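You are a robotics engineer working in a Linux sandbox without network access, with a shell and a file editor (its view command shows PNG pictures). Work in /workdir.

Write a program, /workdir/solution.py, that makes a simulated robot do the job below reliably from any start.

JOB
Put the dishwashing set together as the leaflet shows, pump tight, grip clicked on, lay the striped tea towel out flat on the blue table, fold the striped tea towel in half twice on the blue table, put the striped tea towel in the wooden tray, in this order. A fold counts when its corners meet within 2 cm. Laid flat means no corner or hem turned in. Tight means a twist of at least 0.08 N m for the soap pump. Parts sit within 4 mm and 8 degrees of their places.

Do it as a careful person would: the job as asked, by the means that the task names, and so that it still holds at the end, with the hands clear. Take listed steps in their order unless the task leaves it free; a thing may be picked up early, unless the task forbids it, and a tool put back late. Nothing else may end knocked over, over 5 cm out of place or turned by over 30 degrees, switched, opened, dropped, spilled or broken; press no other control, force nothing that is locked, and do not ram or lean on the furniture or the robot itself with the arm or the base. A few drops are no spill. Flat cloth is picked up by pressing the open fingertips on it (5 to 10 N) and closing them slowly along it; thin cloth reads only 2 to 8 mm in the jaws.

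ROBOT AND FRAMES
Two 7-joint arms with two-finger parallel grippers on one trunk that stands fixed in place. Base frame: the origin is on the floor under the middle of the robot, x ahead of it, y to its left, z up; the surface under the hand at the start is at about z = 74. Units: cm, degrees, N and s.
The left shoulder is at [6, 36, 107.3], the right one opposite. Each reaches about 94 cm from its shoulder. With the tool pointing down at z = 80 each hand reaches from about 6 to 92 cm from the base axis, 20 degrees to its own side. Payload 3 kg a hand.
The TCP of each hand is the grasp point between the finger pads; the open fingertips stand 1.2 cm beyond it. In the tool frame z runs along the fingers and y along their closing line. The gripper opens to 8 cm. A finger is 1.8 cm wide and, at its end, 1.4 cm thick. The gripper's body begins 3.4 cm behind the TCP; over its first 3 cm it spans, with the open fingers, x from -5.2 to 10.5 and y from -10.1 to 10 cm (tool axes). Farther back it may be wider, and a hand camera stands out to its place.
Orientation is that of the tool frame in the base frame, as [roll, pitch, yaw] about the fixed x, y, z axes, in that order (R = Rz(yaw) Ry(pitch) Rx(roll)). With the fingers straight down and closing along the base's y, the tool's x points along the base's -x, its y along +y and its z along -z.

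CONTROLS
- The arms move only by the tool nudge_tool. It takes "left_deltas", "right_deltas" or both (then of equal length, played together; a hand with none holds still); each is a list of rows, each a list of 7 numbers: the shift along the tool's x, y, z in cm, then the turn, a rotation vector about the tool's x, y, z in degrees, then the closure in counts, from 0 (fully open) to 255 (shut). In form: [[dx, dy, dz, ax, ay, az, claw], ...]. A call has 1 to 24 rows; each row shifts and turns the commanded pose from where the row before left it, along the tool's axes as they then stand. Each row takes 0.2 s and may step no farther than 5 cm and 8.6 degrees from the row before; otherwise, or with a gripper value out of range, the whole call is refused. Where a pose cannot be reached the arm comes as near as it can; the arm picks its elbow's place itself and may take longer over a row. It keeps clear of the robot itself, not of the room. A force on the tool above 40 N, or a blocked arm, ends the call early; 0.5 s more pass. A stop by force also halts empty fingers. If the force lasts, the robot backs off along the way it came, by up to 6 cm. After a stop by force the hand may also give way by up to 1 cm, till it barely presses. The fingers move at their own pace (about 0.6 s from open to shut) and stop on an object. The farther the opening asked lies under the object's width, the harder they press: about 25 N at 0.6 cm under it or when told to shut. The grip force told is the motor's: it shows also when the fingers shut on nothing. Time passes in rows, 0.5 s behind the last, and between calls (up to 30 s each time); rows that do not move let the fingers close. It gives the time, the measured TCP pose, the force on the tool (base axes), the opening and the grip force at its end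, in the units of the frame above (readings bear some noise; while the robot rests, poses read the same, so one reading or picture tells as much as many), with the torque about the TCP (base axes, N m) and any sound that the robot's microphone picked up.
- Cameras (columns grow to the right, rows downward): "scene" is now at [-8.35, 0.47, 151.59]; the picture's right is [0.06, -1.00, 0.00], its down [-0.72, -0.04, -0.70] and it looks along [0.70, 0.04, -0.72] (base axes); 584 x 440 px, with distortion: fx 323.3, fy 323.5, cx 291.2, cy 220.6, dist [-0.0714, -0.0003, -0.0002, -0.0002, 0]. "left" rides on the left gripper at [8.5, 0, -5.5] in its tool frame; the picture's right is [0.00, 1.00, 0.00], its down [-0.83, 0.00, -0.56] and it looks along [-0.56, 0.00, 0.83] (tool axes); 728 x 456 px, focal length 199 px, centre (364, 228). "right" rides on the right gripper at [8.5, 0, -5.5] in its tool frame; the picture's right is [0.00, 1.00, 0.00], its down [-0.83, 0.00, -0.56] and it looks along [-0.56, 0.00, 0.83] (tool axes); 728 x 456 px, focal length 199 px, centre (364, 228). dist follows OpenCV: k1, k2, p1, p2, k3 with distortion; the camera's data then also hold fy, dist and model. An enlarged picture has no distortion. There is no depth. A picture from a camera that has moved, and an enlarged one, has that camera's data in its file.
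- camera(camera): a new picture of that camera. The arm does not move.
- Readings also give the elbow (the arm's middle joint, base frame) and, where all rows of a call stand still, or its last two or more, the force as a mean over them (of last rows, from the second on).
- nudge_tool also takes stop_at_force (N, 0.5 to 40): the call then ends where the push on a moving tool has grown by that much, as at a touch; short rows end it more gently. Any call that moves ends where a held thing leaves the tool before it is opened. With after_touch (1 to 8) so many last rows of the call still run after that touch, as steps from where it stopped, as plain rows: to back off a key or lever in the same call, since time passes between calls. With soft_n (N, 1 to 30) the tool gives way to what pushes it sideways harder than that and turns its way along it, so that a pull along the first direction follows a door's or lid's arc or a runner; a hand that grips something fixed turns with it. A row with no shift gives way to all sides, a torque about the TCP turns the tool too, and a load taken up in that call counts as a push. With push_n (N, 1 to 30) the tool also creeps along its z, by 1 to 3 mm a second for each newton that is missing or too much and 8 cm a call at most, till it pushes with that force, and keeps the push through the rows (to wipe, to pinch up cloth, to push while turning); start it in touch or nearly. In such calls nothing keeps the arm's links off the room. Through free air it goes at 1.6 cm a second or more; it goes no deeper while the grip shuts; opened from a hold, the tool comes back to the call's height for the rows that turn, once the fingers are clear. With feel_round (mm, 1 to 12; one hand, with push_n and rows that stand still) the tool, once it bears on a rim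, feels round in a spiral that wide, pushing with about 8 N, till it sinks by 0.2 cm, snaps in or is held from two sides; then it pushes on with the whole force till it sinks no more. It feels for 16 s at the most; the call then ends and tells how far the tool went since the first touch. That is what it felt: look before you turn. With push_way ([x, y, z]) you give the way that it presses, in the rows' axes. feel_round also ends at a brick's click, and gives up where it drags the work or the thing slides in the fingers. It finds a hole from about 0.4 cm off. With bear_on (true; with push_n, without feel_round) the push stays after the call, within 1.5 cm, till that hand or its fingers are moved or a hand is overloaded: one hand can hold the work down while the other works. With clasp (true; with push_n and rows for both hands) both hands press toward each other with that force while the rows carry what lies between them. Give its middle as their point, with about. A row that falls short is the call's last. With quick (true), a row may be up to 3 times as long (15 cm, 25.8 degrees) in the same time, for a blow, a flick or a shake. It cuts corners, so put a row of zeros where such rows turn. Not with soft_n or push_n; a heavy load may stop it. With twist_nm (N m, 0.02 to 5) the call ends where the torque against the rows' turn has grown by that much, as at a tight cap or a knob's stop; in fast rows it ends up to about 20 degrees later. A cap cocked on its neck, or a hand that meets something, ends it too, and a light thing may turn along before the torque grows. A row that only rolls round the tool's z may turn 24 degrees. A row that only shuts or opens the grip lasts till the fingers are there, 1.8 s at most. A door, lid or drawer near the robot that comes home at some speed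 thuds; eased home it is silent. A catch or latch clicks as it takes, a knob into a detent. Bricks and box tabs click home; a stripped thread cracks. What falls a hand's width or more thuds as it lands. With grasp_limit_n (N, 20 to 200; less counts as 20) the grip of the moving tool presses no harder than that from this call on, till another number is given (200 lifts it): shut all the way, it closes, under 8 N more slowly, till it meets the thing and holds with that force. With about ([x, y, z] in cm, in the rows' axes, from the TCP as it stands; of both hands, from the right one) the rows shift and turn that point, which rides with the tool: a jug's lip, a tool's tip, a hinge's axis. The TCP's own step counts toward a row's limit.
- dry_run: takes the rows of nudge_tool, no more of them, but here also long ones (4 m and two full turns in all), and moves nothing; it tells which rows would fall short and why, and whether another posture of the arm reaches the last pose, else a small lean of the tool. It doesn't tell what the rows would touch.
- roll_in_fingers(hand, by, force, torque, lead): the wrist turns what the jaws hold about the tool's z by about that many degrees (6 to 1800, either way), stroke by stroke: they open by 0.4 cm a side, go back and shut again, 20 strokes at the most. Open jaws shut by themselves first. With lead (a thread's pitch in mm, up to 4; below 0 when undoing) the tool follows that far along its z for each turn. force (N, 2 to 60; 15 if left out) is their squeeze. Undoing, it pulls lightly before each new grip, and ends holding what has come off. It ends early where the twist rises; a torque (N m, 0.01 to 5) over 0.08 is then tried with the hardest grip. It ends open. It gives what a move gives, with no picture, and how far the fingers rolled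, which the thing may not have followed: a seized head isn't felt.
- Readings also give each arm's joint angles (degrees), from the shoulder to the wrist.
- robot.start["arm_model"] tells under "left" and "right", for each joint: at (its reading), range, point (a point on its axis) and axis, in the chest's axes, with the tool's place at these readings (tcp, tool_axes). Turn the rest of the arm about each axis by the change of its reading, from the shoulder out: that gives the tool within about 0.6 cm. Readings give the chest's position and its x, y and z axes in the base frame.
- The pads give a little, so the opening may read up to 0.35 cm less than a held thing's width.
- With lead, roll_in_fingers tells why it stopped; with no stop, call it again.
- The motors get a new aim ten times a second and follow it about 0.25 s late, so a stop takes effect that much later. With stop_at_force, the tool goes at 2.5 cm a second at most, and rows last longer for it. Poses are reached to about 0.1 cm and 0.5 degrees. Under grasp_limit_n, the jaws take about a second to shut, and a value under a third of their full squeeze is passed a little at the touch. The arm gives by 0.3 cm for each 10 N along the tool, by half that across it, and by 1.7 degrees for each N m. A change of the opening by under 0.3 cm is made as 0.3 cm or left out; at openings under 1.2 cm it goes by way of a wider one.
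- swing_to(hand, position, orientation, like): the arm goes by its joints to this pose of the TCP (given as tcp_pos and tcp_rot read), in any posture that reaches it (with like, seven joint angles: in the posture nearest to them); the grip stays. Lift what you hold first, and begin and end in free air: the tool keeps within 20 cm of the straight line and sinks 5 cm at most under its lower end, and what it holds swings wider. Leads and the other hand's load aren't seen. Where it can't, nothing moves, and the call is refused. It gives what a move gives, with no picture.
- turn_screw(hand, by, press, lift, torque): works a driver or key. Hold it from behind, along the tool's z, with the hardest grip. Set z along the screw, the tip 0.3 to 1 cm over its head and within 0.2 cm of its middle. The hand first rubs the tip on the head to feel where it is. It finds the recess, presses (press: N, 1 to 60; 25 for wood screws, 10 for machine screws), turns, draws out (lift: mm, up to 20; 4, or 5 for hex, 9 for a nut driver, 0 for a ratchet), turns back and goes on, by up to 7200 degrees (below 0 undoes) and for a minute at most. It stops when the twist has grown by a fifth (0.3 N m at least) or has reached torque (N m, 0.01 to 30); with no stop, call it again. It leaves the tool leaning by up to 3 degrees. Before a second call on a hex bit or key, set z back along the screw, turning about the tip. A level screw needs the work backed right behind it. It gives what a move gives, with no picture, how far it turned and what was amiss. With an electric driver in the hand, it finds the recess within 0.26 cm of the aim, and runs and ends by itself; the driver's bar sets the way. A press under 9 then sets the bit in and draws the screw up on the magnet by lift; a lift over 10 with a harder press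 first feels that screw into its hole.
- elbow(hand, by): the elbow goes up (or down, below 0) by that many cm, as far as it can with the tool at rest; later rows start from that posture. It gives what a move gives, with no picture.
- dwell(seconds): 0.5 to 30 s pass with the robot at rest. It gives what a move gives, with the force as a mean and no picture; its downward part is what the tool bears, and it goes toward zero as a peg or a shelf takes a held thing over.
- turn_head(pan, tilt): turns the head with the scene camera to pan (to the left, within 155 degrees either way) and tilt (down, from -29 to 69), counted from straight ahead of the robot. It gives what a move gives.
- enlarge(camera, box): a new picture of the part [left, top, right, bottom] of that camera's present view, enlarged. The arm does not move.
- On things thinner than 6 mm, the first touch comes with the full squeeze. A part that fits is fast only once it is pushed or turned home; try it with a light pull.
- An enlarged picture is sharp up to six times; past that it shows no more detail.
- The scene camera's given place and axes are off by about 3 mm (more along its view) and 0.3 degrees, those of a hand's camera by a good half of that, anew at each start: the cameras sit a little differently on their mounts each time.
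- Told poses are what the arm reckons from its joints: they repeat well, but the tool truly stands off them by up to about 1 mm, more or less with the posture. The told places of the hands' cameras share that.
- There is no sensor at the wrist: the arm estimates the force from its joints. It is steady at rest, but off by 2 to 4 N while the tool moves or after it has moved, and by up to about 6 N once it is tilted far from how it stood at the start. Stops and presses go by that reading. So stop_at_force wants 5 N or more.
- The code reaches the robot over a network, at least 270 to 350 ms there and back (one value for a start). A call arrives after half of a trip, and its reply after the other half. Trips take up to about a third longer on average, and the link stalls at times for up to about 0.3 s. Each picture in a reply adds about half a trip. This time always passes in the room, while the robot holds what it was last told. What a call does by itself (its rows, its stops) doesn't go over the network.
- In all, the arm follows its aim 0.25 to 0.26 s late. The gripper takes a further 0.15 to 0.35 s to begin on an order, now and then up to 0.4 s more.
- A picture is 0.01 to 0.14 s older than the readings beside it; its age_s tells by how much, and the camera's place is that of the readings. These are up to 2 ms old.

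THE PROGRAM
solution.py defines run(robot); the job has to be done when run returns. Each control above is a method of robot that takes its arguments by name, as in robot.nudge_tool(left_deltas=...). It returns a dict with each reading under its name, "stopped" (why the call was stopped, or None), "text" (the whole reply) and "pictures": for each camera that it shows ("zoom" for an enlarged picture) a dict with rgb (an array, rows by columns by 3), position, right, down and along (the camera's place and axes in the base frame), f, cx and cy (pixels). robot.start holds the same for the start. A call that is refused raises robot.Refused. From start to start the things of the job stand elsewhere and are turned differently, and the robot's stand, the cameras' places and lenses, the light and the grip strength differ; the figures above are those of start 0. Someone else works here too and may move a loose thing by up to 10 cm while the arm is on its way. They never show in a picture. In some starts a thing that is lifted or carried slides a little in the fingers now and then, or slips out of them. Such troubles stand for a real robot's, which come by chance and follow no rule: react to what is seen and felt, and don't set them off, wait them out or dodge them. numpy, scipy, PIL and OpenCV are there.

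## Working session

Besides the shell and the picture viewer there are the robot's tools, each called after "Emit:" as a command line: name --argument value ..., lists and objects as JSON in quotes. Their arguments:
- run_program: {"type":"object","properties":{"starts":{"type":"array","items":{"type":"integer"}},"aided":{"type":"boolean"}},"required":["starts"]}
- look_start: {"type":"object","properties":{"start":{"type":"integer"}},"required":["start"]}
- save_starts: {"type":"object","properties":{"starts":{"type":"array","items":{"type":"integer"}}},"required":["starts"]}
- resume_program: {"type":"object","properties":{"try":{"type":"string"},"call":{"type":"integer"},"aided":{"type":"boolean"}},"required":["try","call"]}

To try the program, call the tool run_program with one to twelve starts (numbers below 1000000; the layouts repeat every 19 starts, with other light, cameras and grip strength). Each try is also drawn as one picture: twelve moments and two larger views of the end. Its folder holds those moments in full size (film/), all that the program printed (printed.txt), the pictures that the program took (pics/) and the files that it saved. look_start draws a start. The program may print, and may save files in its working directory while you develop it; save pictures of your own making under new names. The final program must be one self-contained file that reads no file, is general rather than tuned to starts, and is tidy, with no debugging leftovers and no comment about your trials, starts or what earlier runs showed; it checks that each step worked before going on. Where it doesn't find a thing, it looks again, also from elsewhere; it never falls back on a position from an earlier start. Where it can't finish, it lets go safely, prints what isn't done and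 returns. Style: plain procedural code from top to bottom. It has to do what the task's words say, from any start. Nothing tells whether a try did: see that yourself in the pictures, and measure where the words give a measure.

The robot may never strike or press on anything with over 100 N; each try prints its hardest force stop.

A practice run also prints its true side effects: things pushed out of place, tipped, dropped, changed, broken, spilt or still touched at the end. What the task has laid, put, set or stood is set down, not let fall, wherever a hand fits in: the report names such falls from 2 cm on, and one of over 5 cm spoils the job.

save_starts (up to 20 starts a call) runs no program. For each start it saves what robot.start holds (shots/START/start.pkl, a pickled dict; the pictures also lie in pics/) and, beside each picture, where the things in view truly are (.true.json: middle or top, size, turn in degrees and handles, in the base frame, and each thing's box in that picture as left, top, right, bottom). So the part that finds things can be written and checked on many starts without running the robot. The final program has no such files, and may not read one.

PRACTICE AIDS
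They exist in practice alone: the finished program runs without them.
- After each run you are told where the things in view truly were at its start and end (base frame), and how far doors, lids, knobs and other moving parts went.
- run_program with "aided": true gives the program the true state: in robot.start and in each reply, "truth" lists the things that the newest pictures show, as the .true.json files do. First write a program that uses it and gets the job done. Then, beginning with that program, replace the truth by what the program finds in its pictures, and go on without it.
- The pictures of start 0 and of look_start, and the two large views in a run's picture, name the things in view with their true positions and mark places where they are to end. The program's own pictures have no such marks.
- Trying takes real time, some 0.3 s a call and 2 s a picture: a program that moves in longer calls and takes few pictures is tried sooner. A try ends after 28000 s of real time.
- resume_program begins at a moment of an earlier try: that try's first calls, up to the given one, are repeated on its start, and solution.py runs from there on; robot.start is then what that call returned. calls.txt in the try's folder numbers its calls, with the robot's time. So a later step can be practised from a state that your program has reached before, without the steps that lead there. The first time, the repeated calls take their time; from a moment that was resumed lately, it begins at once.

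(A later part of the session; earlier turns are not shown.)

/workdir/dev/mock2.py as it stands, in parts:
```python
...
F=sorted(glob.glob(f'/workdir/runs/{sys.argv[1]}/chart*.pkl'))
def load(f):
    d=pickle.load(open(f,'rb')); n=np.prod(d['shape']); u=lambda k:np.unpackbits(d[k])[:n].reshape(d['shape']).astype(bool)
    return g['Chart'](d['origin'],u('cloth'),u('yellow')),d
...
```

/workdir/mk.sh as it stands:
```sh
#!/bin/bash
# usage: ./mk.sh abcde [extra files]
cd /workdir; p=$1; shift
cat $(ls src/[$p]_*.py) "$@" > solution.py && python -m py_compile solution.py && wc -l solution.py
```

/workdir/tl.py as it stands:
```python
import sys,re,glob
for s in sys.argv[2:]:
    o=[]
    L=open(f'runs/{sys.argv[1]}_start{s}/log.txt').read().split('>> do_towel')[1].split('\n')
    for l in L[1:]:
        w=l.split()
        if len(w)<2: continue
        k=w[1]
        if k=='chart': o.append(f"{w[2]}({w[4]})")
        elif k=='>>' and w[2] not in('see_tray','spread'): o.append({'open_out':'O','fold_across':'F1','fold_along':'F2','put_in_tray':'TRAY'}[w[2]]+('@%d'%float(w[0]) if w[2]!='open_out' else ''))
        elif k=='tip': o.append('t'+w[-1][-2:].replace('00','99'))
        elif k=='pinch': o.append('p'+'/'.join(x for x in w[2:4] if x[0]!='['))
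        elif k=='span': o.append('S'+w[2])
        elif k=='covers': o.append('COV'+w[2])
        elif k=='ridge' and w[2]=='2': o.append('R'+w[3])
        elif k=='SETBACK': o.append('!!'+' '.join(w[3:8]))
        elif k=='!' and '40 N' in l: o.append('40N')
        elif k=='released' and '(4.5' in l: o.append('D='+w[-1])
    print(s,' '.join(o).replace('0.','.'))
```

```bash
cd /workdir && python tl.py 067 61 62; sed -i 's|^def load(f):|if len(sys.argv)>3: F=[F[int(k)] for k in sys.argv[3].split(",")]\ndef load(f):|' dev/mock2.py; timeout 250 python dev/mock2.py 067_start61 6000 -4,-3,-2,-1,-1,-1 | cut -c1-170
```

```text
61 #0(.18) O t34 p.81 #1(.34) O t62 p.45 #2(.58) O t99 p.17 #3(.37) t33 p.31 S47.5 #4(.53) t99 p.42 S42.2 COV1.00 #5(1.03) F1@852 p.28/.25 #6(.52) F2@937 p.76 R.56 D=1.71 #7(.27) TRAY@1024 p.39 #8(.26)
62 #0(.21) O t85 p.13 p.32 #1(.46) t53 p.23 S46.6 #2(.56) t91 p.23 S45.3 #3(.82) t97 p.31 S48.3 #4(.60) O t99 p.25 #5(.42) t99 p.29 S5.8 #6(.58) t96 p.0 p.58 S43.0 COV.98 #7(1.04) F1@892 p.25/.25 #8(.53) F2@976 p.4 R.49 D=1.42 #9(.26) TRAY@1066 p.38 #10(.26)
2.6259825229644775
  98.2 >> do_towel
  98.2 >> see_tray
 112.0 REAL 0 min  [([60.0, -27.0, 75.1], -90.0)]
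 112.0 chart #0 area 1.03 
 112.0 flat [0.1 0.5 0.5 0.1] 44.7 31.3
 112.0 >> fold_across
 116.4 trial 
 116.4 fold plan -0.83 ['left', 'right'] [33 48] [33 11]
 116.4 take left [72.1 9.5 75.3 -183.5 0.0 -0.0] -0.0 6
 116.4 take right [43.6 11.2 75.3 176.5 12.0 -0.0] -0.0 6
 134.6 pressed l [72.14 9.45 75.50 -183.46 -0.00 -0.00] F[0, 0, 10] T[0.0, 0.0, 0.0] r [43.63 11.18 75.50 176.54 12.00 -0.00] F[0, 0, 10] T[0.0, 0.0, 0.0] 
 137.0 pinch 0.3 0.3 
 141.2   at fold_across [72.1 9.5 97.8] [43.6 11.2 97.8] 0.3 0.3 
 144.4   at fold_across [72.7 32.0 97.8] [44.1 32.0 97.8] 0.3 0.3 
 145.6   at fold_across [72.7 31.0 96.0] [44.1 31.0 96.0] 0.3 0.3 
 148.4   at fold_across [72.7 13.0 93.2] [44.1 13.0 93.2] 0.3 0.3 
 151.4   at fold_across [72.7 -2.5 77.8] [44.1 -2.5 77.8] 0.3 0.3 
 152.6   at fold_across [72.7 -5.0 76.3] [44.1 -5.0 76.3] 0.3 0.3 
 158.6 released ('left', 'right') {'wipe': (0, -4.5)} 
 172.6 REAL 0 min  [([60.0, -27.0, 75.1], -90.0)]
 172.6 chart #0 area 0.52 
 172.6 folded [23.3 32.2] [22.8 23.0 23.2 22.6 22.8 23.0 22.6 22.8 23.0 22.6 23.4 23.0] [31.4 31.4 31.6 31.8 31.8 31.8 31.8 31.6 31.6 31.8 32.0 32.2]
 172.6 TENT 6.2
 177.0 >> fold_along
 177.0 middle [59.46 17.77] -0.02
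 177.0 middle [59.33 -0.09] 0.16
 177.0 take right [59.2 -0.1 75.3 89.6 -0.0 -0.0] -0.0 7.0
 186.0 pressed r [59.24 -0.09 75.50 89.59 -0.00 0.00] F[0, 0, 8] T[0.0, 0.0, 0.0] 
 188.4 pinch 0.3 
 198.8 pressed l [59.18 17.30 75.50 -90.41 -0.00 -0.00] F[0, 0, 5] T[0.0, 0.0, 0.0] 
 198.8 ridge 0 5.396078431372549 0.3 z75.50 
 198.8 snap 0
 201.2 ridge 1 2.886274509803922 0.3 z76.20 
 202.2 ridge 2 0.3 0.3 z76.20 
 202.2 snap 1
 204.6 layers 19.344528303394817 16 0.3 0.3 
 206.4 layers 19.344528303394817 16 0.3 0.3 
 209.8 layers -3.5 17 0.3 0.3 
 211.6 layers -3.5 9 0.3 0.3 
 213.8 layers 8 3 0.3 0.3 
 216.0 layers 21 2.5 0.3 0.3 
 217.2 layers 24.2 1 0.3 0.3 
 223.2 released ('left', 'right') {'wipe': (4.5, 0)} 
 223.2 >> see_tray
 239.4 REAL 0 min  [([60.0, -27.0, 75.1], -90.0)]
 239.4 chart #0 area 0.27 
 239.4 folded [23.2 16.4] [23.0 23.0 22.8 22.8 23.0 23.2 22.8 23.0 23.2 23.0 23.0 23.2] [16.6 16.6 16.6 16.6 16.6 16.6 16.6 16.4 16.4 16.4 16.2 16.0]
 239.4 >> put_in_tray
 258.8 pinch 0.3 
 260.0   at put_in_tray [63.5 10.1 77.2] 0.3 
 263.2   at put_in_tray [74.0 -4.0 77.8] 0.3 
 265.4   at put_in_tray [71.0 -13.0 78.8] 0.3 
 268.6   at put_in_tray [66.0 -29.0 79.3] 0.3 
 270.6   at put_in_tray [60.0 -33.5 78.8] 0.3 
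 272.6   at put_in_tray [51.3 -34.0 77.3] 0.3 
 278.8 released ('right',) {} 
 278.8 >> see_tray
 283.2 REAL 0 min  [([60.0, -27.0, 75.1], -90.0)]
 283.2 chart #0 area 0.26 
 283.2 folded [22.5 16.7] [22.0 22.2 22.4 22.2 22.0 22.0 22.0 22.2 22.4 22.0 22.2 22.2] [16.8 16.7 16.6 16.4 16.4 16.3 16.0 16.0 16.0 16.0 16.0 15.4]
 283.2 DONE ['flat', 'fold', 'tray'] 
 283.2 >> do_towel
 283.2 >> see_tray
 292.8 REAL 0 min  [([60.0, -27.0, 75.1], -90.0)]
 292.8 chart #0 area 0.26 
 292.8 flat [0.1 0.3 0.7 0.6] 22.0 15.4
 292.8 >> open_out
 292.8 tip [49.2 -20.8] 0.87
 297.2 take right [50.8 -25.1 75.3 5.0 -0.0 -0.0] -2.5 5.0
 305.2 pressed r [50.78 -25.05 75.50 5.00 -0.00 0.00] F[0, 0, 8] T[0.0, 0.0, 0.0] 
 307.6 pinch 0.3 
 327.8 REAL 0 min  [([60.0, -27.0, 75.1], -90.0)]
 327.8 chart #0 area 0.26 
 327.8 SETBACK the left hand cannot get at the towel
 327.8 >> let_go
 345.0 released ('right',) {} 
 345.0 >> see_tray
 356.2 TIMEOUT
 356.2 END REAL 0 min
```

```bash
cd /workdir; ./mk.sh a-l dev/aid.py dev/towel.py dev/b2.py
```

```text
2422 solution.py
```

Emit:
run_program --starts '[0,1,3,4,5,8,9,10,12,13,14,16]' --aided true

```text
start 0: the program ran to its end; ended at 1210 s after 458 calls; force stops 1, the hardest at 40 N; side effects: st base on the floor; st grid on the floor; st bottle on the floor; st soap on the floor; st brush on the floor; st knob on the floor; picture: runs/068_start0/film.png
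truly, at the start (base frame, cm): stoneware organizer middle [72.3, 38.9, 75.5], turned -86.0 degrees; drain insert middle [51.0, 18.2, 76.3], turned 153.0 degrees; scouring pad middle [46.0, 51.0, 76.5], turned -134.0 degrees; scouring pad middle [59.6, 36.7, 76.5], turned 12.0 degrees; amber soap bottle middle [70.3, 21.3, 79.1], turned 14.0 degrees; brush cup middle [46.0, -0.1, 75.4], turned 93.0 degrees; dish soap cake middle [51.3, 7.6, 74.6], turned 22.0 degrees; pot brush head middle [66.8, 8.9, 76.3], turned 142.0 degrees; soap pump middle [53.5, 52.7, 76.2], turned 91.0 degrees; pot brush grip middle [61.6, 27.3, 75.8], turned 153.0 degrees; striped tea towel middle [61.8, -8.9, 76.6], its own corners [[64.7, -10.4, 74.1], [75.6, -5.8, 75.5], [60.9, -2.7, 77.4], [51.1, -17.7, 74.1]], 18% lying open; blue table top [69.9, 5.0, 74.0], turned -90.0 degrees; tray top [60.0, -32.0, 74.5], turned -90.0 degrees; pump stand middle [57.1, 44.2, 78.2], turned -88.0 degrees; wooden tray middle [60.0, -32.0, 75.1], turned -90.0 degrees
truly, at the end (base frame, cm): stoneware organizer middle [-0.1, 83.7, 1.5], turned -43.0 degrees; drain insert middle [37.3, 79.5, 2.8], turned 132.0 degrees; scouring pad middle [46.0, 51.0, 76.5], turned -134.0 degrees; scouring pad middle [59.6, 36.7, 76.5], turned 12.0 degrees; amber soap bottle middle [56.9, 79.9, 2.9], turned -90.0 degrees; brush cup middle [-230.3, -569.8, -5998.6], turned 160.0 degrees; dish soap cake middle [25.9, 78.0, 0.9], turned -13.0 degrees; pot brush head middle [-82.8, 25.3, 2.1], turned 88.0 degrees; soap pump middle [53.5, 52.7, 76.2], turned 91.0 degrees; pot brush grip middle [-69.1, 99.9, 1.8], turned -87.0 degrees; striped tea towel middle [62.3, 12.9, 75.5], its own corners [[57.6, 4.0, 76.4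], [53.4, 22.8, 74.2], [60.1, 28.0, 74.5], [48.8, 3.6, 74.1]], 39% lying open; blue table top [69.9, 5.0, 74.0], turned -90.0 degrees; tray top [60.0, -32.0, 74.5], turned -90.0 degrees; pump stand middle [56.8, 44.1, 78.2], turned -88.0 degrees; leaflet middle [89.7, 33.0, 87.3], turned -90.0 degrees; wooden tray middle [60.0, -32.0, 75.1], turned -90.0 degrees

start 1: the program ran to its end; ended at 1522 s after 638 calls; force stops 0; side effects: st grid on the floor; st pad2 on the floor; st bottle on the floor; st soap on the floor; st brush on the floor; st knob on the floor; picture: runs/068_start1/film.png
truly, at the start (base frame, cm): stoneware organizer middle [67.2, 25.8, 75.5], turned -100.0 degrees; drain insert middle [55.0, 14.7, 76.3], turned 22.0 degrees; scouring pad middle [51.8, 48.2, 76.5], turned 82.0 degrees; scouring pad middle [37.7, 17.4, 76.5], turned 99.0 degrees; amber soap bottle middle [63.6, 2.2, 79.1], turned 140.0 degrees; brush cup middle [44.5, -2.9, 75.4], turned 171.0 degrees; dish soap cake middle [53.5, 3.5, 74.6], turned -10.0 degrees; pot brush head middle [44.2, 7.5, 76.3], turned 13.0 degrees; soap pump middle [63.9, 43.1, 76.2], turned -26.0 degrees; pot brush grip middle [44.2, 21.7, 75.8], turned -38.0 degrees; striped tea towel middle [59.4, -14.2, 76.2], its own corners [[62.3, -16.7, 74.9], [74.3, -15.9, 76.1], [62.3, -9.5, 77.8], [43.2, -16.9, 74.1]], 20% lying open; blue table top [64.9, -5.0, 74.0], turned -90.0 degrees; tray top [55.0, -42.0, 74.5], turned -90.0 degrees; pump stand middle [55.4, 37.0, 78.2], turned -100.0 degrees; wooden tray middle [55.0, -42.0, 75.1], turned -90.0 degrees; leaflet middle [84.9, 21.9, 87.3], turned -89.0 degrees
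truly, at the end (base frame, cm): stoneware organizer middle [-135.2, -579.9, -5998.5], turned -110.0 degrees; drain insert middle [42.2, 69.0, 2.8], turned -120.0 degrees; scouring pad middle [51.8, 48.2, 76.5], turned 82.0 degrees; scouring pad middle [41.7, 74.8, 2.0], turned -41.0 degrees; amber soap bottle middle [52.0, 71.4, 2.9], turned 90.0 degrees; brush cup middle [-235.2, -579.9, -5998.6], turned 159.0 degrees; dish soap cake middle [36.9, 70.9, 1.1], turned -25.0 degrees; pot brush head middle [46.6, 86.1, 2.5], turned 5.0 degrees; soap pump middle [63.9, 43.3, 76.2], turned -27.0 degrees; pot brush grip middle [59.3, 68.7, 2.3], turned -125.0 degrees; striped tea towel middle [63.4, -32.2, 76.1], its own corners [[64.9, -19.7, 74.3], [65.0, -19.8, 74.7], [65.8, -19.6, 74.7], [65.1, -20.0, 74.1]], 25% lying open; blue table top [64.9, -5.0, 74.0], turned -90.0 degrees; tray top [55.0, -42.0, 74.5], turned -90.0 degrees; wooden tray middle [55.0, -42.0, 75.1], turned -90.0 degrees

start 3: the program ran to its end; ended at 1319 s after 555 calls; force stops 0; side effects: st base on the floor; st grid on the floor; st pad1 on the floor; st pad2 on the floor; st brush on the floor; st knob on the floor; picture: runs/068_start3/film.png
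truly, at the start (base frame, cm): stoneware organizer middle [77.5, 32.7, 75.5], turned 80.0 degrees; drain insert middle [73.9, -1.6, 76.3], turned 38.0 degrees; scouring pad middle [71.6, 16.2, 76.5], turned -5.0 degrees; scouring pad middle [61.1, 25.7, 76.5], turned 144.0 degrees; amber soap bottle middle [51.3, 37.5, 79.1], turned 23.0 degrees; brush cup middle [52.4, 26.6, 75.4], turned -131.0 degrees; dish soap cake middle [53.9, -8.7, 74.6], turned -96.0 degrees; pot brush head middle [55.9, 6.4, 76.3], turned 38.0 degrees; soap pump middle [64.8, 42.6, 76.2], turned 24.0 degrees; pot brush grip middle [67.2, 10.0, 75.8], turned 177.0 degrees; striped tea towel middle [63.5, -16.3, 76.3], its own corners [[66.7, -16.2, 74.4], [77.5, -11.3, 75.4], [61.4, -9.2, 77.4], [56.0, -26.3, 74.1]], 20% lying open; blue table top [74.9, -5.0, 74.0], turned -90.0 degrees; tray top [65.0, -42.0, 74.5], turned -90.0 degrees; pump stand middle [60.9, 37.1, 78.2], turned -98.0 degrees; wooden tray middle [65.0, -42.0, 75.1], turned -90.0 degrees
truly, at the end (base frame, cm): stoneware organizer middle [33.3, 71.2, 2.1], turned 113.0 degrees; drain insert middle [39.0, 75.6, 2.0], turned 98.0 degrees; scouring pad middle [54.0, 86.0, 1.7], turned 23.0 degrees; scouring pad middle [46.8, 74.3, 1.7], turned -17.0 degrees; amber soap bottle middle [51.3, 37.5, 79.1], turned 23.0 degrees; brush cup middle [-225.3, -579.9, -5998.6], turned -20.0 degrees; dish soap cake middle [36.5, 70.1, 4.4], turned -21.0 degrees; pot brush head middle [43.6, 64.2, 2.5], turned -93.0 degrees; soap pump middle [66.0, 44.2, 76.2], turned 6.0 degrees; pot brush grip middle [55.2, 67.9, 2.1], turned 0.0 degrees; striped tea towel middle [70.9, -7.1, 75.5], its own corners [[71.1, -30.3, 77.2],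 [61.7, -14.8, 74.3], [73.3, 16.1, 76.9], [70.6, 3.4, 75.2]], 29% lying open; blue table top [74.9, -5.0, 74.0], turned -90.0 degrees; tray top [65.0, -42.0, 74.5], turned -90.0 degrees; wooden tray middle [65.0, -42.0, 75.1], turned -90.0 degrees; leaflet middle [94.7, 23.0, 87.3], turned -90.0 degrees; pump stand middle [61.8, 38.1, 78.2], turned -95.0 degrees

start 4: the program ran to its end; ended at 1269 s after 544 calls; force stops 0; side effects: st base on the floor; st grid on the floor; st pad2 on the floor; st bottle on the floor; st soap on the floor; st brush on the floor; picture: runs/068_start4/film.png
truly, at the start (base frame, cm): stoneware organizer middle [73.0, 41.1, 75.5], turned -92.0 degrees; drain insert middle [61.0, 30.7, 76.3], turned -87.0 degrees; scouring pad middle [50.8, 60.4, 76.5], turned 88.0 degrees; scouring pad middle [47.0, 33.0, 76.5], turned -153.0 degrees; amber soap bottle middle [62.7, 42.2, 79.1], turned 67.0 degrees; brush cup middle [52.2, 25.5, 75.4], turned -6.0 degrees; dish soap cake middle [73.2, 22.6, 74.6], turned -83.0 degrees; pot brush head middle [56.5, 15.4, 76.3], turned -155.0 degrees; soap pump middle [63.2, 55.7, 76.2], turned 96.0 degrees; pot brush grip middle [62.8, 21.9, 75.8], turned -13.0 degrees; striped tea towel middle [61.0, 1.3, 76.7], its own corners [[62.8, 0.4, 75.8], [73.2, 4.6, 75.5], [57.4, 6.9, 78.6], [57.2, -7.7, 74.9]], 16% lying open; blue table top [69.9, 10.0, 74.0], turned -90.0 degrees; tray top [60.0, -27.0, 74.5], turned -90.0 degrees; pump stand middle [59.7, 50.4, 78.2], turned -92.0 degrees; wooden tray middle [60.0, -27.0, 75.1], turned -90.0 degrees
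truly, at the end (base frame, cm): stoneware organizer middle [4.9, 92.5, 1.5], turned -89.0 degrees; drain insert middle [37.1, 83.6, 2.8], turned -32.0 degrees; scouring pad middle [50.8, 60.4, 76.5], turned 88.0 degrees; scouring pad middle [41.7, 90.4, 1.7], turned 20.0 degrees; amber soap bottle middle [77.6, 85.4, 2.9], turned 93.0 degrees; brush cup middle [-231.1, -565.2, -5999.1], turned -32.0 degrees; dish soap cake middle [29.6, 85.9, 1.3], turned 128.0 degrees; pot brush head middle [17.6, 145.5, 2.0], turned 63.0 degrees; soap pump middle [63.2, 55.7, 76.2], turned 96.0 degrees; pot brush grip middle [-28.8, 115.6, 1.6], turned -95.0 degrees; striped tea towel middle [64.3, 12.3, 75.7], its own corners [[59.1, 24.4, 77.2], [71.2, 30.3, 74.3], [54.6, -2.4, 74.1], [65.9, -2.0, 74.2]], 35% lying open; blue table top [69.9, 10.0, 74.0], turned -90.0 degrees; tray top [60.0, -27.0, 74.5], turned -90.0 degrees; leaflet middle [89.4, 39.2, 87.3], turned -89.0 degrees; pump stand middle [59.7, 50.4, 78.2], turned -92.0 degrees; wooden tray middle [60.0, -27.0, 75.1], turned -90.0 degrees

start 5: the program ran to its end; ended at 1237 s after 513 calls; force stops 3, the hardest at 40 N; side effects: st base on the floor; st grid on the floor; st bottle on the floor; st soap on the floor; st knob on the floor; picture: runs/068_start5/film.png
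truly, at the start (base frame, cm): stoneware organizer middle [61.5, 32.1, 75.5], turned -76.0 degrees; drain insert middle [60.1, 5.3, 76.3], turned 55.0 degrees; scouring pad middle [52.7, 47.8, 76.5], turned -7.0 degrees; scouring pad middle [36.2, 34.3, 76.5], turned 120.0 degrees; amber soap bottle middle [47.6, 30.0, 79.1], turned -81.0 degrees; brush cup middle [45.3, 54.6, 75.4], turned -76.0 degrees; dish soap cake middle [49.4, 11.0, 74.6], turned 120.0 degrees; pot brush head middle [39.0, 2.0, 76.3], turned 55.0 degrees; soap pump middle [46.2, 39.8, 81.5], turned -89.0 degrees; pot brush grip middle [50.8, 20.6, 75.8], turned -172.0 degrees; striped tea towel middle [56.4, -10.0, 76.6], its own corners [[58.9, -8.7, 74.4], [70.2, -6.3, 75.8], [55.7, -4.3, 76.8], [48.8, -19.1, 74.1]], 17% lying open; blue table top [59.9, 0.0, 74.0], turned -90.0 degrees; tray top [50.0, -37.0, 74.5], turned -90.0 degrees; pump stand middle [47.1, 39.8, 78.2], turned -89.0 degrees; leaflet middle [80.2, 28.7, 87.3], turned -90.0 degrees
truly, at the end (base frame, cm): stoneware organizer middle [-11.9, 83.7, 1.5], turned 179.0 degrees; drain insert middle [25.7, 74.3, 2.8], turned 146.0 degrees; scouring pad middle [52.7, 47.8, 76.5], turned -7.0 degrees; scouring pad middle [36.4, 34.3, 76.5], turned 124.0 degrees; amber soap bottle middle [72.9, 75.2, 2.9], turned -92.0 degrees; brush cup middle [45.3, 54.6, 75.4], turned -76.0 degrees; dish soap cake middle [-22.3, 57.2, 0.6], turned 79.0 degrees; pot brush head middle [16.7, 8.8, 6.6], turned -78.0 degrees; soap pump middle [46.7, 39.7, 81.5], turned -89.0 degrees; pot brush grip middle [-58.1, 52.8, 1.8], turned 84.0 degrees; striped tea towel middle [45.2, -15.5, 75.3], its own corners [[46.2, -13.8, 74.3], [42.5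, -10.0, 74.1], [36.8, -16.7, 74.5], [55.5, -18.7, 75.4]], 25% lying open; blue table top [59.9, 0.0, 74.0], turned -90.0 degrees; tray top [50.0, -37.0, 74.5], turned -90.0 degrees

start 8: the program ran to its end; ended at 1144 s after 463 calls; force stops 3, the hardest at 40 N; side effects: st base on the floor; st grid on the floor; st pad2 on the floor; st bottle on the floor; st pump on the floor; st soap on the floor; picture: runs/068_start8/film.png
truly, at the start (base frame, cm): stoneware organizer middle [52.4, 30.2, 75.5], turned -92.0 degrees; drain insert middle [39.2, 17.0, 76.3], turned 87.0 degrees; scouring pad middle [34.3, 46.5, 76.5], turned -8.0 degrees; scouring pad middle [28.9, 1.3, 76.5], turned -70.0 degrees; amber soap bottle middle [36.1, 28.3, 79.1], turned -70.0 degrees; brush cup middle [47.8, 53.2, 75.4], turned -74.0 degrees; dish soap cake middle [62.0, 7.2, 74.6], turned -95.0 degrees; pot brush head middle [29.3, 22.8, 76.3], turned 177.0 degrees; soap pump middle [43.6, 8.3, 76.2], turned 119.0 degrees; pot brush grip middle [42.0, 1.3, 75.8], turned 135.0 degrees; striped tea towel middle [50.1, -10.1, 76.6], its own corners [[52.2, -12.4, 74.1], [63.7, -11.3, 75.1], [51.7, -4.0, 78.7], [38.2, -18.0, 74.1]], 19% lying open; blue table top [54.9, 0.0, 74.0], turned -90.0 degrees; tray top [45.0, -37.0, 74.5], turned -90.0 degrees; pump stand middle [42.5, 39.0, 78.2], turned -90.0 degrees; leaflet middle [72.5, 35.5, 87.3], turned -85.0 degrees; wooden tray middle [45.0, -37.0, 75.1], turned -90.0 degrees
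truly, at the end (base frame, cm): stoneware organizer middle [12.3, 76.6, 2.0], turned 62.0 degrees; drain insert middle [14.5, 104.8, 2.0], turned 13.0 degrees; scouring pad middle [34.3, 46.5, 76.5], turned -8.0 degrees; scouring pad middle [39.6, -4.4, 1.7], turned -117.0 degrees; amber soap bottle middle [32.1, 86.3, 2.9], turned -43.0 degrees; brush cup middle [47.8, 53.2, 75.4], turned -74.0 degrees; dish soap cake middle [21.9, 75.3, 1.1], turned -20.0 degrees; pot brush head middle [17.3, 65.1, 2.5], turned 37.0 degrees; soap pump middle [28.6, 13.1, 6.5], turned -87.0 degrees; pot brush grip middle [22.9, 94.0, 2.3], turned -140.0 degrees; striped tea towel middle [31.0, -1.3, 79.8], its own corners [[28.6, -26.6, 74.1], [36.6, -11.0, 82.8], [28.7, 19.8, 83.1], [41.8, 5.6, 74.5]], 28% lying open; blue table top [54.9, 0.0, 74.0], turned -90.0 degrees; tray top [45.0, -37.0, 74.5], turned -90.0 degrees; pump stand middle [42.5, 39.0, 78.2], turned -90.0 degrees; wooden tray middle [45.0, -37.0, 75.1], turned -90.0 degrees

start 9: the program ran to its end; ended at 3313 s after 1182 calls; force stops 1, the hardest at 40 N; side effects: st grid on the floor; st pad1 on the floor; st dish on the floor; st soap on the floor; st brush on the floor; st knob on the floor; picture: runs/068_start9/film.png
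truly, at the start (base frame, cm): stoneware organizer middle [73.2, 5.4, 75.5], turned 90.0 degrees; drain insert middle [55.5, -3.5, 76.3], turned 98.0 degrees; scouring pad middle [46.8, -0.1, 76.5], turned 52.0 degrees; scouring pad middle [49.2, 26.5, 76.5], turned 113.0 degrees; amber soap bottle middle [61.2, 27.1, 79.1], turned -173.0 degrees; brush cup middle [47.5, -10.1, 75.4], turned 0.0 degrees; dish soap cake middle [64.5, -8.8, 74.6], turned 12.0 degrees; pot brush head middle [46.7, -26.1, 76.3], turned 62.0 degrees; soap pump middle [61.6, 11.7, 76.2], turned 125.0 degrees; pot brush grip middle [57.9, -13.9, 75.8], turned 149.0 degrees; striped tea towel middle [61.1, -33.9, 76.4], its own corners [[64.0, -33.2, 75.1], [76.3, -34.0, 75.5], [61.8, -26.8, 76.9], [48.6, -40.7, 74.1]], 20% lying open; blue table top [69.9, -25.0, 74.0], turned -90.0 degrees; tray top [60.0, -62.0, 74.5], turned -90.0 degrees; pump stand middle [57.1, 14.0, 78.2], turned -103.0 degrees
truly, at the end (base frame, cm): stoneware organizer middle [-130.2, -599.9, -5998.5], turned 70.0 degrees; drain insert middle [40.8, 55.9, 2.0], turned 90.0 degrees; scouring pad middle [49.1, 66.4, 1.7], turned -162.0 degrees; scouring pad middle [49.2, 26.5, 76.5], turned 113.0 degrees; amber soap bottle middle [61.2, 27.1, 79.1], turned -173.0 degrees; brush cup middle [31.7, 46.7, 3.1], turned -7.0 degrees; dish soap cake middle [49.1, 50.7, 1.1], turned -20.0 degrees; pot brush head middle [19.1, 17.7, 2.3], turned 145.0 degrees; soap pump middle [61.6, 11.7, 76.2], turned 125.0 degrees; pot brush grip middle [74.6, 103.0, 2.3], turned 69.0 degrees; striped tea towel middle [34.4, -28.0, 1.3], its own corners [[34.3, -2.6, 1.2], [20.8, -19.5, 0.1], [36.9, -55.0, 1.2], [41.0, -35.8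, 0.6]], 55% lying open; blue table top [69.9, -25.0, 74.0], turned -90.0 degrees; tray top [60.0, -62.0, 74.5], turned -90.0 degrees; knurled thumb nut middle [51.0, 69.0, 74.8], turned -90.0 degrees

start 10: the program ran to its end; ended at 1176 s after 488 calls; force stops 1, the hardest at 40 N; side effects: st base on the floor; st grid on the floor; st pad2 on the floor; st soap on the floor; st brush on the floor; st knob on the floor; picture: runs/068_start10/film.png
truly, at the start (base frame, cm): stoneware organizer middle [65.8, 24.6, 75.5], turned -77.0 degrees; drain insert middle [53.7, 24.6, 76.3], turned -87.0 degrees; scouring pad middle [40.5, 53.4, 76.5], turned 92.0 degrees; scouring pad middle [40.5, 29.7, 76.5], turned -40.0 degrees; amber soap bottle middle [40.2, 38.1, 79.1], turned 140.0 degrees; brush cup middle [50.8, 9.9, 75.4], turned 22.0 degrees; dish soap cake middle [67.8, 8.2, 74.6], turned 56.0 degrees; pot brush head middle [42.8, 13.8, 76.3], turned -138.0 degrees; soap pump middle [57.6, 47.7, 76.2], turned 100.0 degrees; pot brush grip middle [41.4, 6.7, 75.8], turned 68.0 degrees; striped tea towel middle [59.6, -10.9, 76.6], its own corners [[61.8, -11.2, 75.4], [73.0, -6.7, 75.2], [60.3, -4.8, 78.3], [48.2, -20.4, 74.1]], 19% lying open; blue table top [64.9, 0.0, 74.0], turned -90.0 degrees; tray top [55.0, -37.0, 74.5], turned -90.0 degrees; pump stand middle [53.4, 43.2, 78.2], turned -115.0 degrees; leaflet middle [84.6, 27.5, 87.3], turned -89.0 degrees; wooden tray middle [55.0, -37.0, 75.1], turned -90.0 degrees
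truly, at the end (base frame, cm): stoneware organizer middle [15.6, 92.1, 1.5], turned 78.0 degrees; drain insert middle [30.4, 72.4, 2.8], turned -32.0 degrees; scouring pad middle [40.5, 53.4, 76.5], turned 92.0 degrees; scouring pad middle [86.7, 72.8, 3.0], turned 152.0 degrees; amber soap bottle middle [40.2, 38.1, 79.1], turned 140.0 degrees; brush cup middle [-235.3, -574.8, -5998.6], turned -20.0 degrees; dish soap cake middle [20.9, 84.9, 1.2], turned -5.0 degrees; pot brush head middle [-47.5, 124.6, 2.3], turned 150.0 degrees; soap pump middle [57.6, 47.7, 76.2], turned 100.0 degrees; pot brush grip middle [-78.5, 150.4, 1.6], turned -139.0 degrees; striped tea towel middle [51.2, -5.1, 107.0], its own corners [[49.5, -26.2, 111.0], [51.0, -14.3, 91.8], [44.2, 5.0, 98.0], [50.8, 19.4, 109.3]], 20% lying open; blue table top [64.9, 0.0, 74.0], turned -90.0 degrees; tray top [55.0, -37.0, 74.5], turned -90.0 degrees; wooden tray middle [55.0, -37.0, 75.1], turned -90.0 degrees; pump stand middle [53.4, 43.2, 78.2], turned -115.0 degrees

start 12: the program ran to its end; ended at 1314 s after 553 calls; force stops 13, the hardest at 40 N; side effects: st base on the floor; st grid on the floor; st soap on the floor; st brush on the floor; st knob on the floor; st dish broken; picture: runs/068_start12/film.png
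truly, at the start (base frame, cm): stoneware organizer middle [61.8, 16.5, 75.5], turned -86.0 degrees; drain insert middle [49.4, 4.1, 76.3], turned 112.0 degrees; scouring pad middle [36.9, 23.6, 76.5], turned 180.0 degrees; scouring pad middle [46.5, 34.2, 76.5], turned 15.0 degrees; amber soap bottle middle [36.7, 36.8, 79.1], turned -87.0 degrees; brush cup middle [38.5, 10.1, 75.4], turned 123.0 degrees; dish soap cake middle [51.0, -6.7, 74.6], turned 5.0 degrees; pot brush head middle [43.2, -5.6, 76.3], turned -116.0 degrees; soap pump middle [53.3, 32.8, 76.2], turned 96.0 degrees; pot brush grip middle [58.4, -4.3, 75.8], turned 50.0 degrees; striped tea towel middle [51.1, -22.5, 76.5], its own corners [[53.2, -21.4, 75.0], [64.2, -19.7, 76.9], [46.2, -19.4, 77.3], [41.8, -35.2, 74.5]], 19% lying open; blue table top [59.9, -15.0, 74.0], turned -90.0 degrees; tray top [50.0, -52.0, 74.5], turned -90.0 degrees; leaflet middle [78.6, 3.2, 87.3], turned -90.0 degrees; pump stand middle [47.7, 24.6, 78.2], turned -86.0 degrees
truly, at the end (base frame, cm): stoneware organizer middle [1.9, 68.7, 1.5], turned -77.0 degrees; drain insert middle [26.5, 59.0, 2.8], turned 152.0 degrees; scouring pad middle [36.9, 23.6, 76.5], turned 180.0 degrees; scouring pad middle [46.5, 34.2, 76.5], turned 15.0 degrees; amber soap bottle middle [36.7, 36.8, 79.1], turned -87.0 degrees; brush cup middle [-240.4, -590.0, -5998.6], turned 160.0 degrees; dish soap cake middle [-67.4, 7.1, 2.1], turned -131.0 degrees; pot brush head middle [-43.4, 15.1, 2.0], turned -59.0 degrees; soap pump middle [53.3, 32.8, 76.2], turned 96.0 degrees; pot brush grip middle [-30.0, 15.0, 1.8], turned -22.0 degrees; striped tea towel middle [46.5, -31.8, 76.5], its own corners [[41.3, -21.3,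 74.1], [48.0, -7.9, 74.1], [41.4, -38.0, 74.1], [45.3, -48.8, 74.6]], 36% lying open; blue table top [59.9, -15.0, 74.0], turned -90.0 degrees; tray top [50.0, -52.0, 74.5], turned -90.0 degrees; wooden tray middle [50.0, -52.0, 75.1], turned -90.0 degrees; leaflet middle [78.6, 3.2, 87.3], turned -90.0 degrees

start 13: the program ran to its end; ended at 1557 s after 627 calls; force stops 2, the hardest at 40 N; side effects: st grid on the floor; st bottle on the floor; st pump on the floor; st brush on the floor; st knob on the floor; st dish broken; picture: runs/068_start13/film.png
truly, at the start (base frame, cm): stoneware organizer middle [74.0, 48.7, 75.5], turned -99.0 degrees; drain insert middle [65.2, 30.1, 76.3], turned -109.0 degrees; scouring pad middle [58.6, 51.9, 76.5], turned 146.0 degrees; scouring pad middle [51.7, 45.8, 76.5], turned 94.0 degrees; amber soap bottle middle [73.9, 24.8, 79.1], turned -162.0 degrees; brush cup middle [53.1, 24.4, 75.4], turned -54.0 degrees; dish soap cake middle [77.2, 12.8, 74.6], turned 103.0 degrees; pot brush head middle [49.7, 15.7, 76.3], turned 177.0 degrees; soap pump middle [62.1, 15.0, 76.2], turned -138.0 degrees; pot brush grip middle [70.6, 8.3, 75.8], turned -51.0 degrees; striped tea towel middle [70.5, -8.0, 76.5], its own corners [[72.2, -9.8, 75.5], [84.9, -4.2, 75.4], [71.2, -1.4, 78.4], [53.9, -14.4, 74.1]], 20% lying open; blue table top [74.9, 5.0, 74.0], turned -90.0 degrees; tray top [65.0, -32.0, 74.5], turned -90.0 degrees; pump stand middle [62.5, 44.0, 78.2], turned -90.0 degrees; wooden tray middle [65.0, -32.0, 75.1], turned -90.0 degrees; leaflet middle [92.5, 31.3, 87.3], turned -88.0 degrees
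truly, at the end (base frame, cm): stoneware organizer middle [74.0, 48.7, 75.5], turned -99.0 degrees; drain insert middle [51.6, 79.3, 2.0], turned 166.0 degrees; scouring pad middle [58.6, 51.9, 76.5], turned 146.0 degrees; scouring pad middle [51.7, 45.8, 76.5], turned 94.0 degrees; amber soap bottle middle [64.0, 79.7, 2.9], turned 87.0 degrees; brush cup middle [-225.2, -569.9, -5998.6], turned -20.0 degrees; dish soap cake middle [81.7, 12.3, 74.6], turned 113.0 degrees; pot brush head middle [56.4, 82.9, 2.6], turned 150.0 degrees; soap pump middle [31.3, 115.4, 2.3], turned -74.0 degrees; pot brush grip middle [78.2, 81.2, 2.1], turned 51.0 degrees; striped tea towel middle [66.1, -32.9, 74.9], its own corners [[77.5, -25.8, 74.7], [77.2, -25.6, 75.1], [77.3, -26.9, 75.1], [77.9, -26.7, 74.7]], 26% lying open; blue table top [74.9, 5.0, 74.0], turned -90.0 degrees; tray top [65.0, -32.0, 74.5], turned -90.0 degrees; leaflet middle [92.6, 31.3, 87.3], turned -87.0 degrees

start 14: the program ran to its end; ended at 1238 s after 528 calls; force stops 6, the hardest at 45 N; side effects: st base on the floor; st pad2 on the floor; st soap on the floor; st brush on the floor; st dish broken; st towel is still touched; picture: runs/068_start14/film.png
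truly, at the start (base frame, cm): stoneware organizer middle [56.1, 29.3, 75.5], turned -90.0 degrees; drain insert middle [45.8, 24.2, 76.3], turned -170.0 degrees; scouring pad middle [36.7, 44.7, 76.5], turned -20.0 degrees; scouring pad middle [28.7, 37.6, 76.5], turned 82.0 degrees; amber soap bottle middle [42.7, 34.2, 79.1], turned -108.0 degrees; brush cup middle [32.9, 21.5, 75.4], turned -67.0 degrees; dish soap cake middle [53.9, 11.6, 74.6], turned -135.0 degrees; pot brush head middle [35.9, 5.1, 76.3], turned 169.0 degrees; soap pump middle [50.8, 52.6, 76.5], turned 174.0 degrees; pot brush grip middle [35.8, 38.2, 75.8], turned -178.0 degrees; striped tea towel middle [48.9, -5.9, 76.4], its own corners [[52.1, -7.8, 74.1], [61.3, -0.6, 76.2], [48.1, -2.8, 80.3], [37.9, -16.8, 74.1]], 18% lying open; blue table top [54.9, 5.0, 74.0], turned -90.0 degrees; tray top [45.0, -32.0, 74.5], turned -90.0 degrees; pump stand middle [51.1, 47.4, 78.2], turned -61.0 degrees; leaflet middle [72.8, 25.4, 87.3], turned -93.0 degrees; wooden tray middle [45.0, -32.0, 75.1], turned -90.0 degrees
truly, at the end (base frame, cm): stoneware organizer middle [21.1, 73.4, 3.8], turned 51.0 degrees; drain insert middle [34.4, 0.2, 76.3], turned 14.0 degrees; scouring pad middle [36.7, 44.7, 76.5], turned -20.0 degrees; scouring pad middle [-35.9, 69.2, 3.2], turned -81.0 degrees; amber soap bottle middle [43.0, 32.5, 79.1], turned -108.0 degrees; brush cup middle [-245.0, -570.0, -5998.6], turned -19.0 degrees; dish soap cake middle [-3.0, 99.3, 0.6], turned -16.0 degrees; pot brush head middle [20.6, 81.3, 2.8], turned 156.0 degrees; soap pump middle [50.8, 52.6, 76.5], turned 174.0 degrees; pot brush grip middle [35.9, 38.2, 75.8], turned -178.0 degrees; striped tea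 towel middle [40.8, 2.9, 101.5], its own corners [[41.3, -19.1, 86.7], [40.9, -19.9, 110.1], [41.6, 25.8, 110.2], [38.8, 23.2, 87.7]], 8% lying open; blue table top [54.9, 5.0, 74.0], turned -90.0 degrees; tray top [45.0, -32.0, 74.5], turned -90.0 degrees; wooden tray middle [45.0, -32.0, 75.1], turned -90.0 degrees; pump stand middle [51.1, 47.4, 78.2], turned -61.0 degrees; leaflet middle [72.8, 25.4, 87.3], turned -93.0 degrees

start 16: the program ran to its end; ended at 1275 s after 535 calls; force stops 8, the hardest at 40 N; side effects: st base on the floor; st grid on the floor; st pad1 on the floor; st pad2 on the floor; st soap on the floor; st brush on the floor; picture: runs/068_start16/film.png
truly, at the start (base frame, cm): stoneware organizer middle [65.5, 3.6, 75.5], turned -91.0 degrees; drain insert middle [67.3, 22.7, 76.3], turned -5.0 degrees; scouring pad middle [41.1, 22.0, 76.5], turned 108.0 degrees; scouring pad middle [54.8, 11.4, 76.5], turned -118.0 degrees; amber soap bottle middle [59.4, 41.9, 79.1], turned 127.0 degrees; brush cup middle [45.3, 3.4, 75.4], turned 150.0 degrees; dish soap cake middle [55.6, -6.4, 74.6], turned -48.0 degrees; pot brush head middle [40.5, 13.0, 76.3], turned 46.0 degrees; soap pump middle [61.1, 26.5, 76.2], turned -103.0 degrees; pot brush grip middle [53.0, 2.5, 75.8], turned -159.0 degrees; striped tea towel middle [64.1, -17.9, 76.6], its own corners [[65.4, -19.9, 75.4], [77.1, -18.3, 74.1], [65.5, -12.3, 79.4], [56.7, -25.1, 75.2]], 18% lying open; blue table top [64.9, -10.0, 74.0], turned -90.0 degrees; tray top [55.0, -47.0, 74.5], turned -90.0 degrees; leaflet middle [82.9, 18.1, 87.3], turned -90.0 degrees; pump stand middle [52.5, 29.0, 78.2], turned -90.0 degrees; wooden tray middle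 [55.0, -47.0, 75.1], turned -90.0 degrees
truly, at the end (base frame, cm): stoneware organizer middle [11.3, 74.7, 1.5], turned -54.0 degrees; drain insert middle [40.8, 65.4, 2.0], turned -172.0 degrees; scouring pad middle [35.1, 75.6, 3.2], turned -109.0 degrees; amber soap bottle middle [59.4, 41.9, 79.1], turned 127.0 degrees; brush cup middle [47.0, -5.6, 75.4], turned 129.0 degrees; dish soap cake middle [48.2, 65.3, 1.1], turned -20.0 degrees; pot brush head middle [48.6, 71.9, 2.5], turned 173.0 degrees; soap pump middle [61.1, 26.5, 76.2], turned -103.0 degrees; pot brush grip middle [60.4, 66.3, 2.3], turned 31.0 degrees; striped tea towel middle [57.3, -15.3, 75.9], its own corners [[61.4, 8.3, 76.4], [50.9, -9.5, 75.3], [43.5, -37.2, 76.8], [64.7, -30.3, 76.0]], 37% lying open; blue table top [64.9, -10.0, 74.0], turned -90.0 degrees; tray top [55.0, -47.0, 74.5], turned -90.0 degrees; wooden tray middle [55.0, -47.0, 75.1], turned -90.0 degrees; pump stand middle [52.7, 29.0, 78.2], turned -89.0 degrees; leaflet middle [82.9, 18.1, 87.3], turned -90.0 degrees
```

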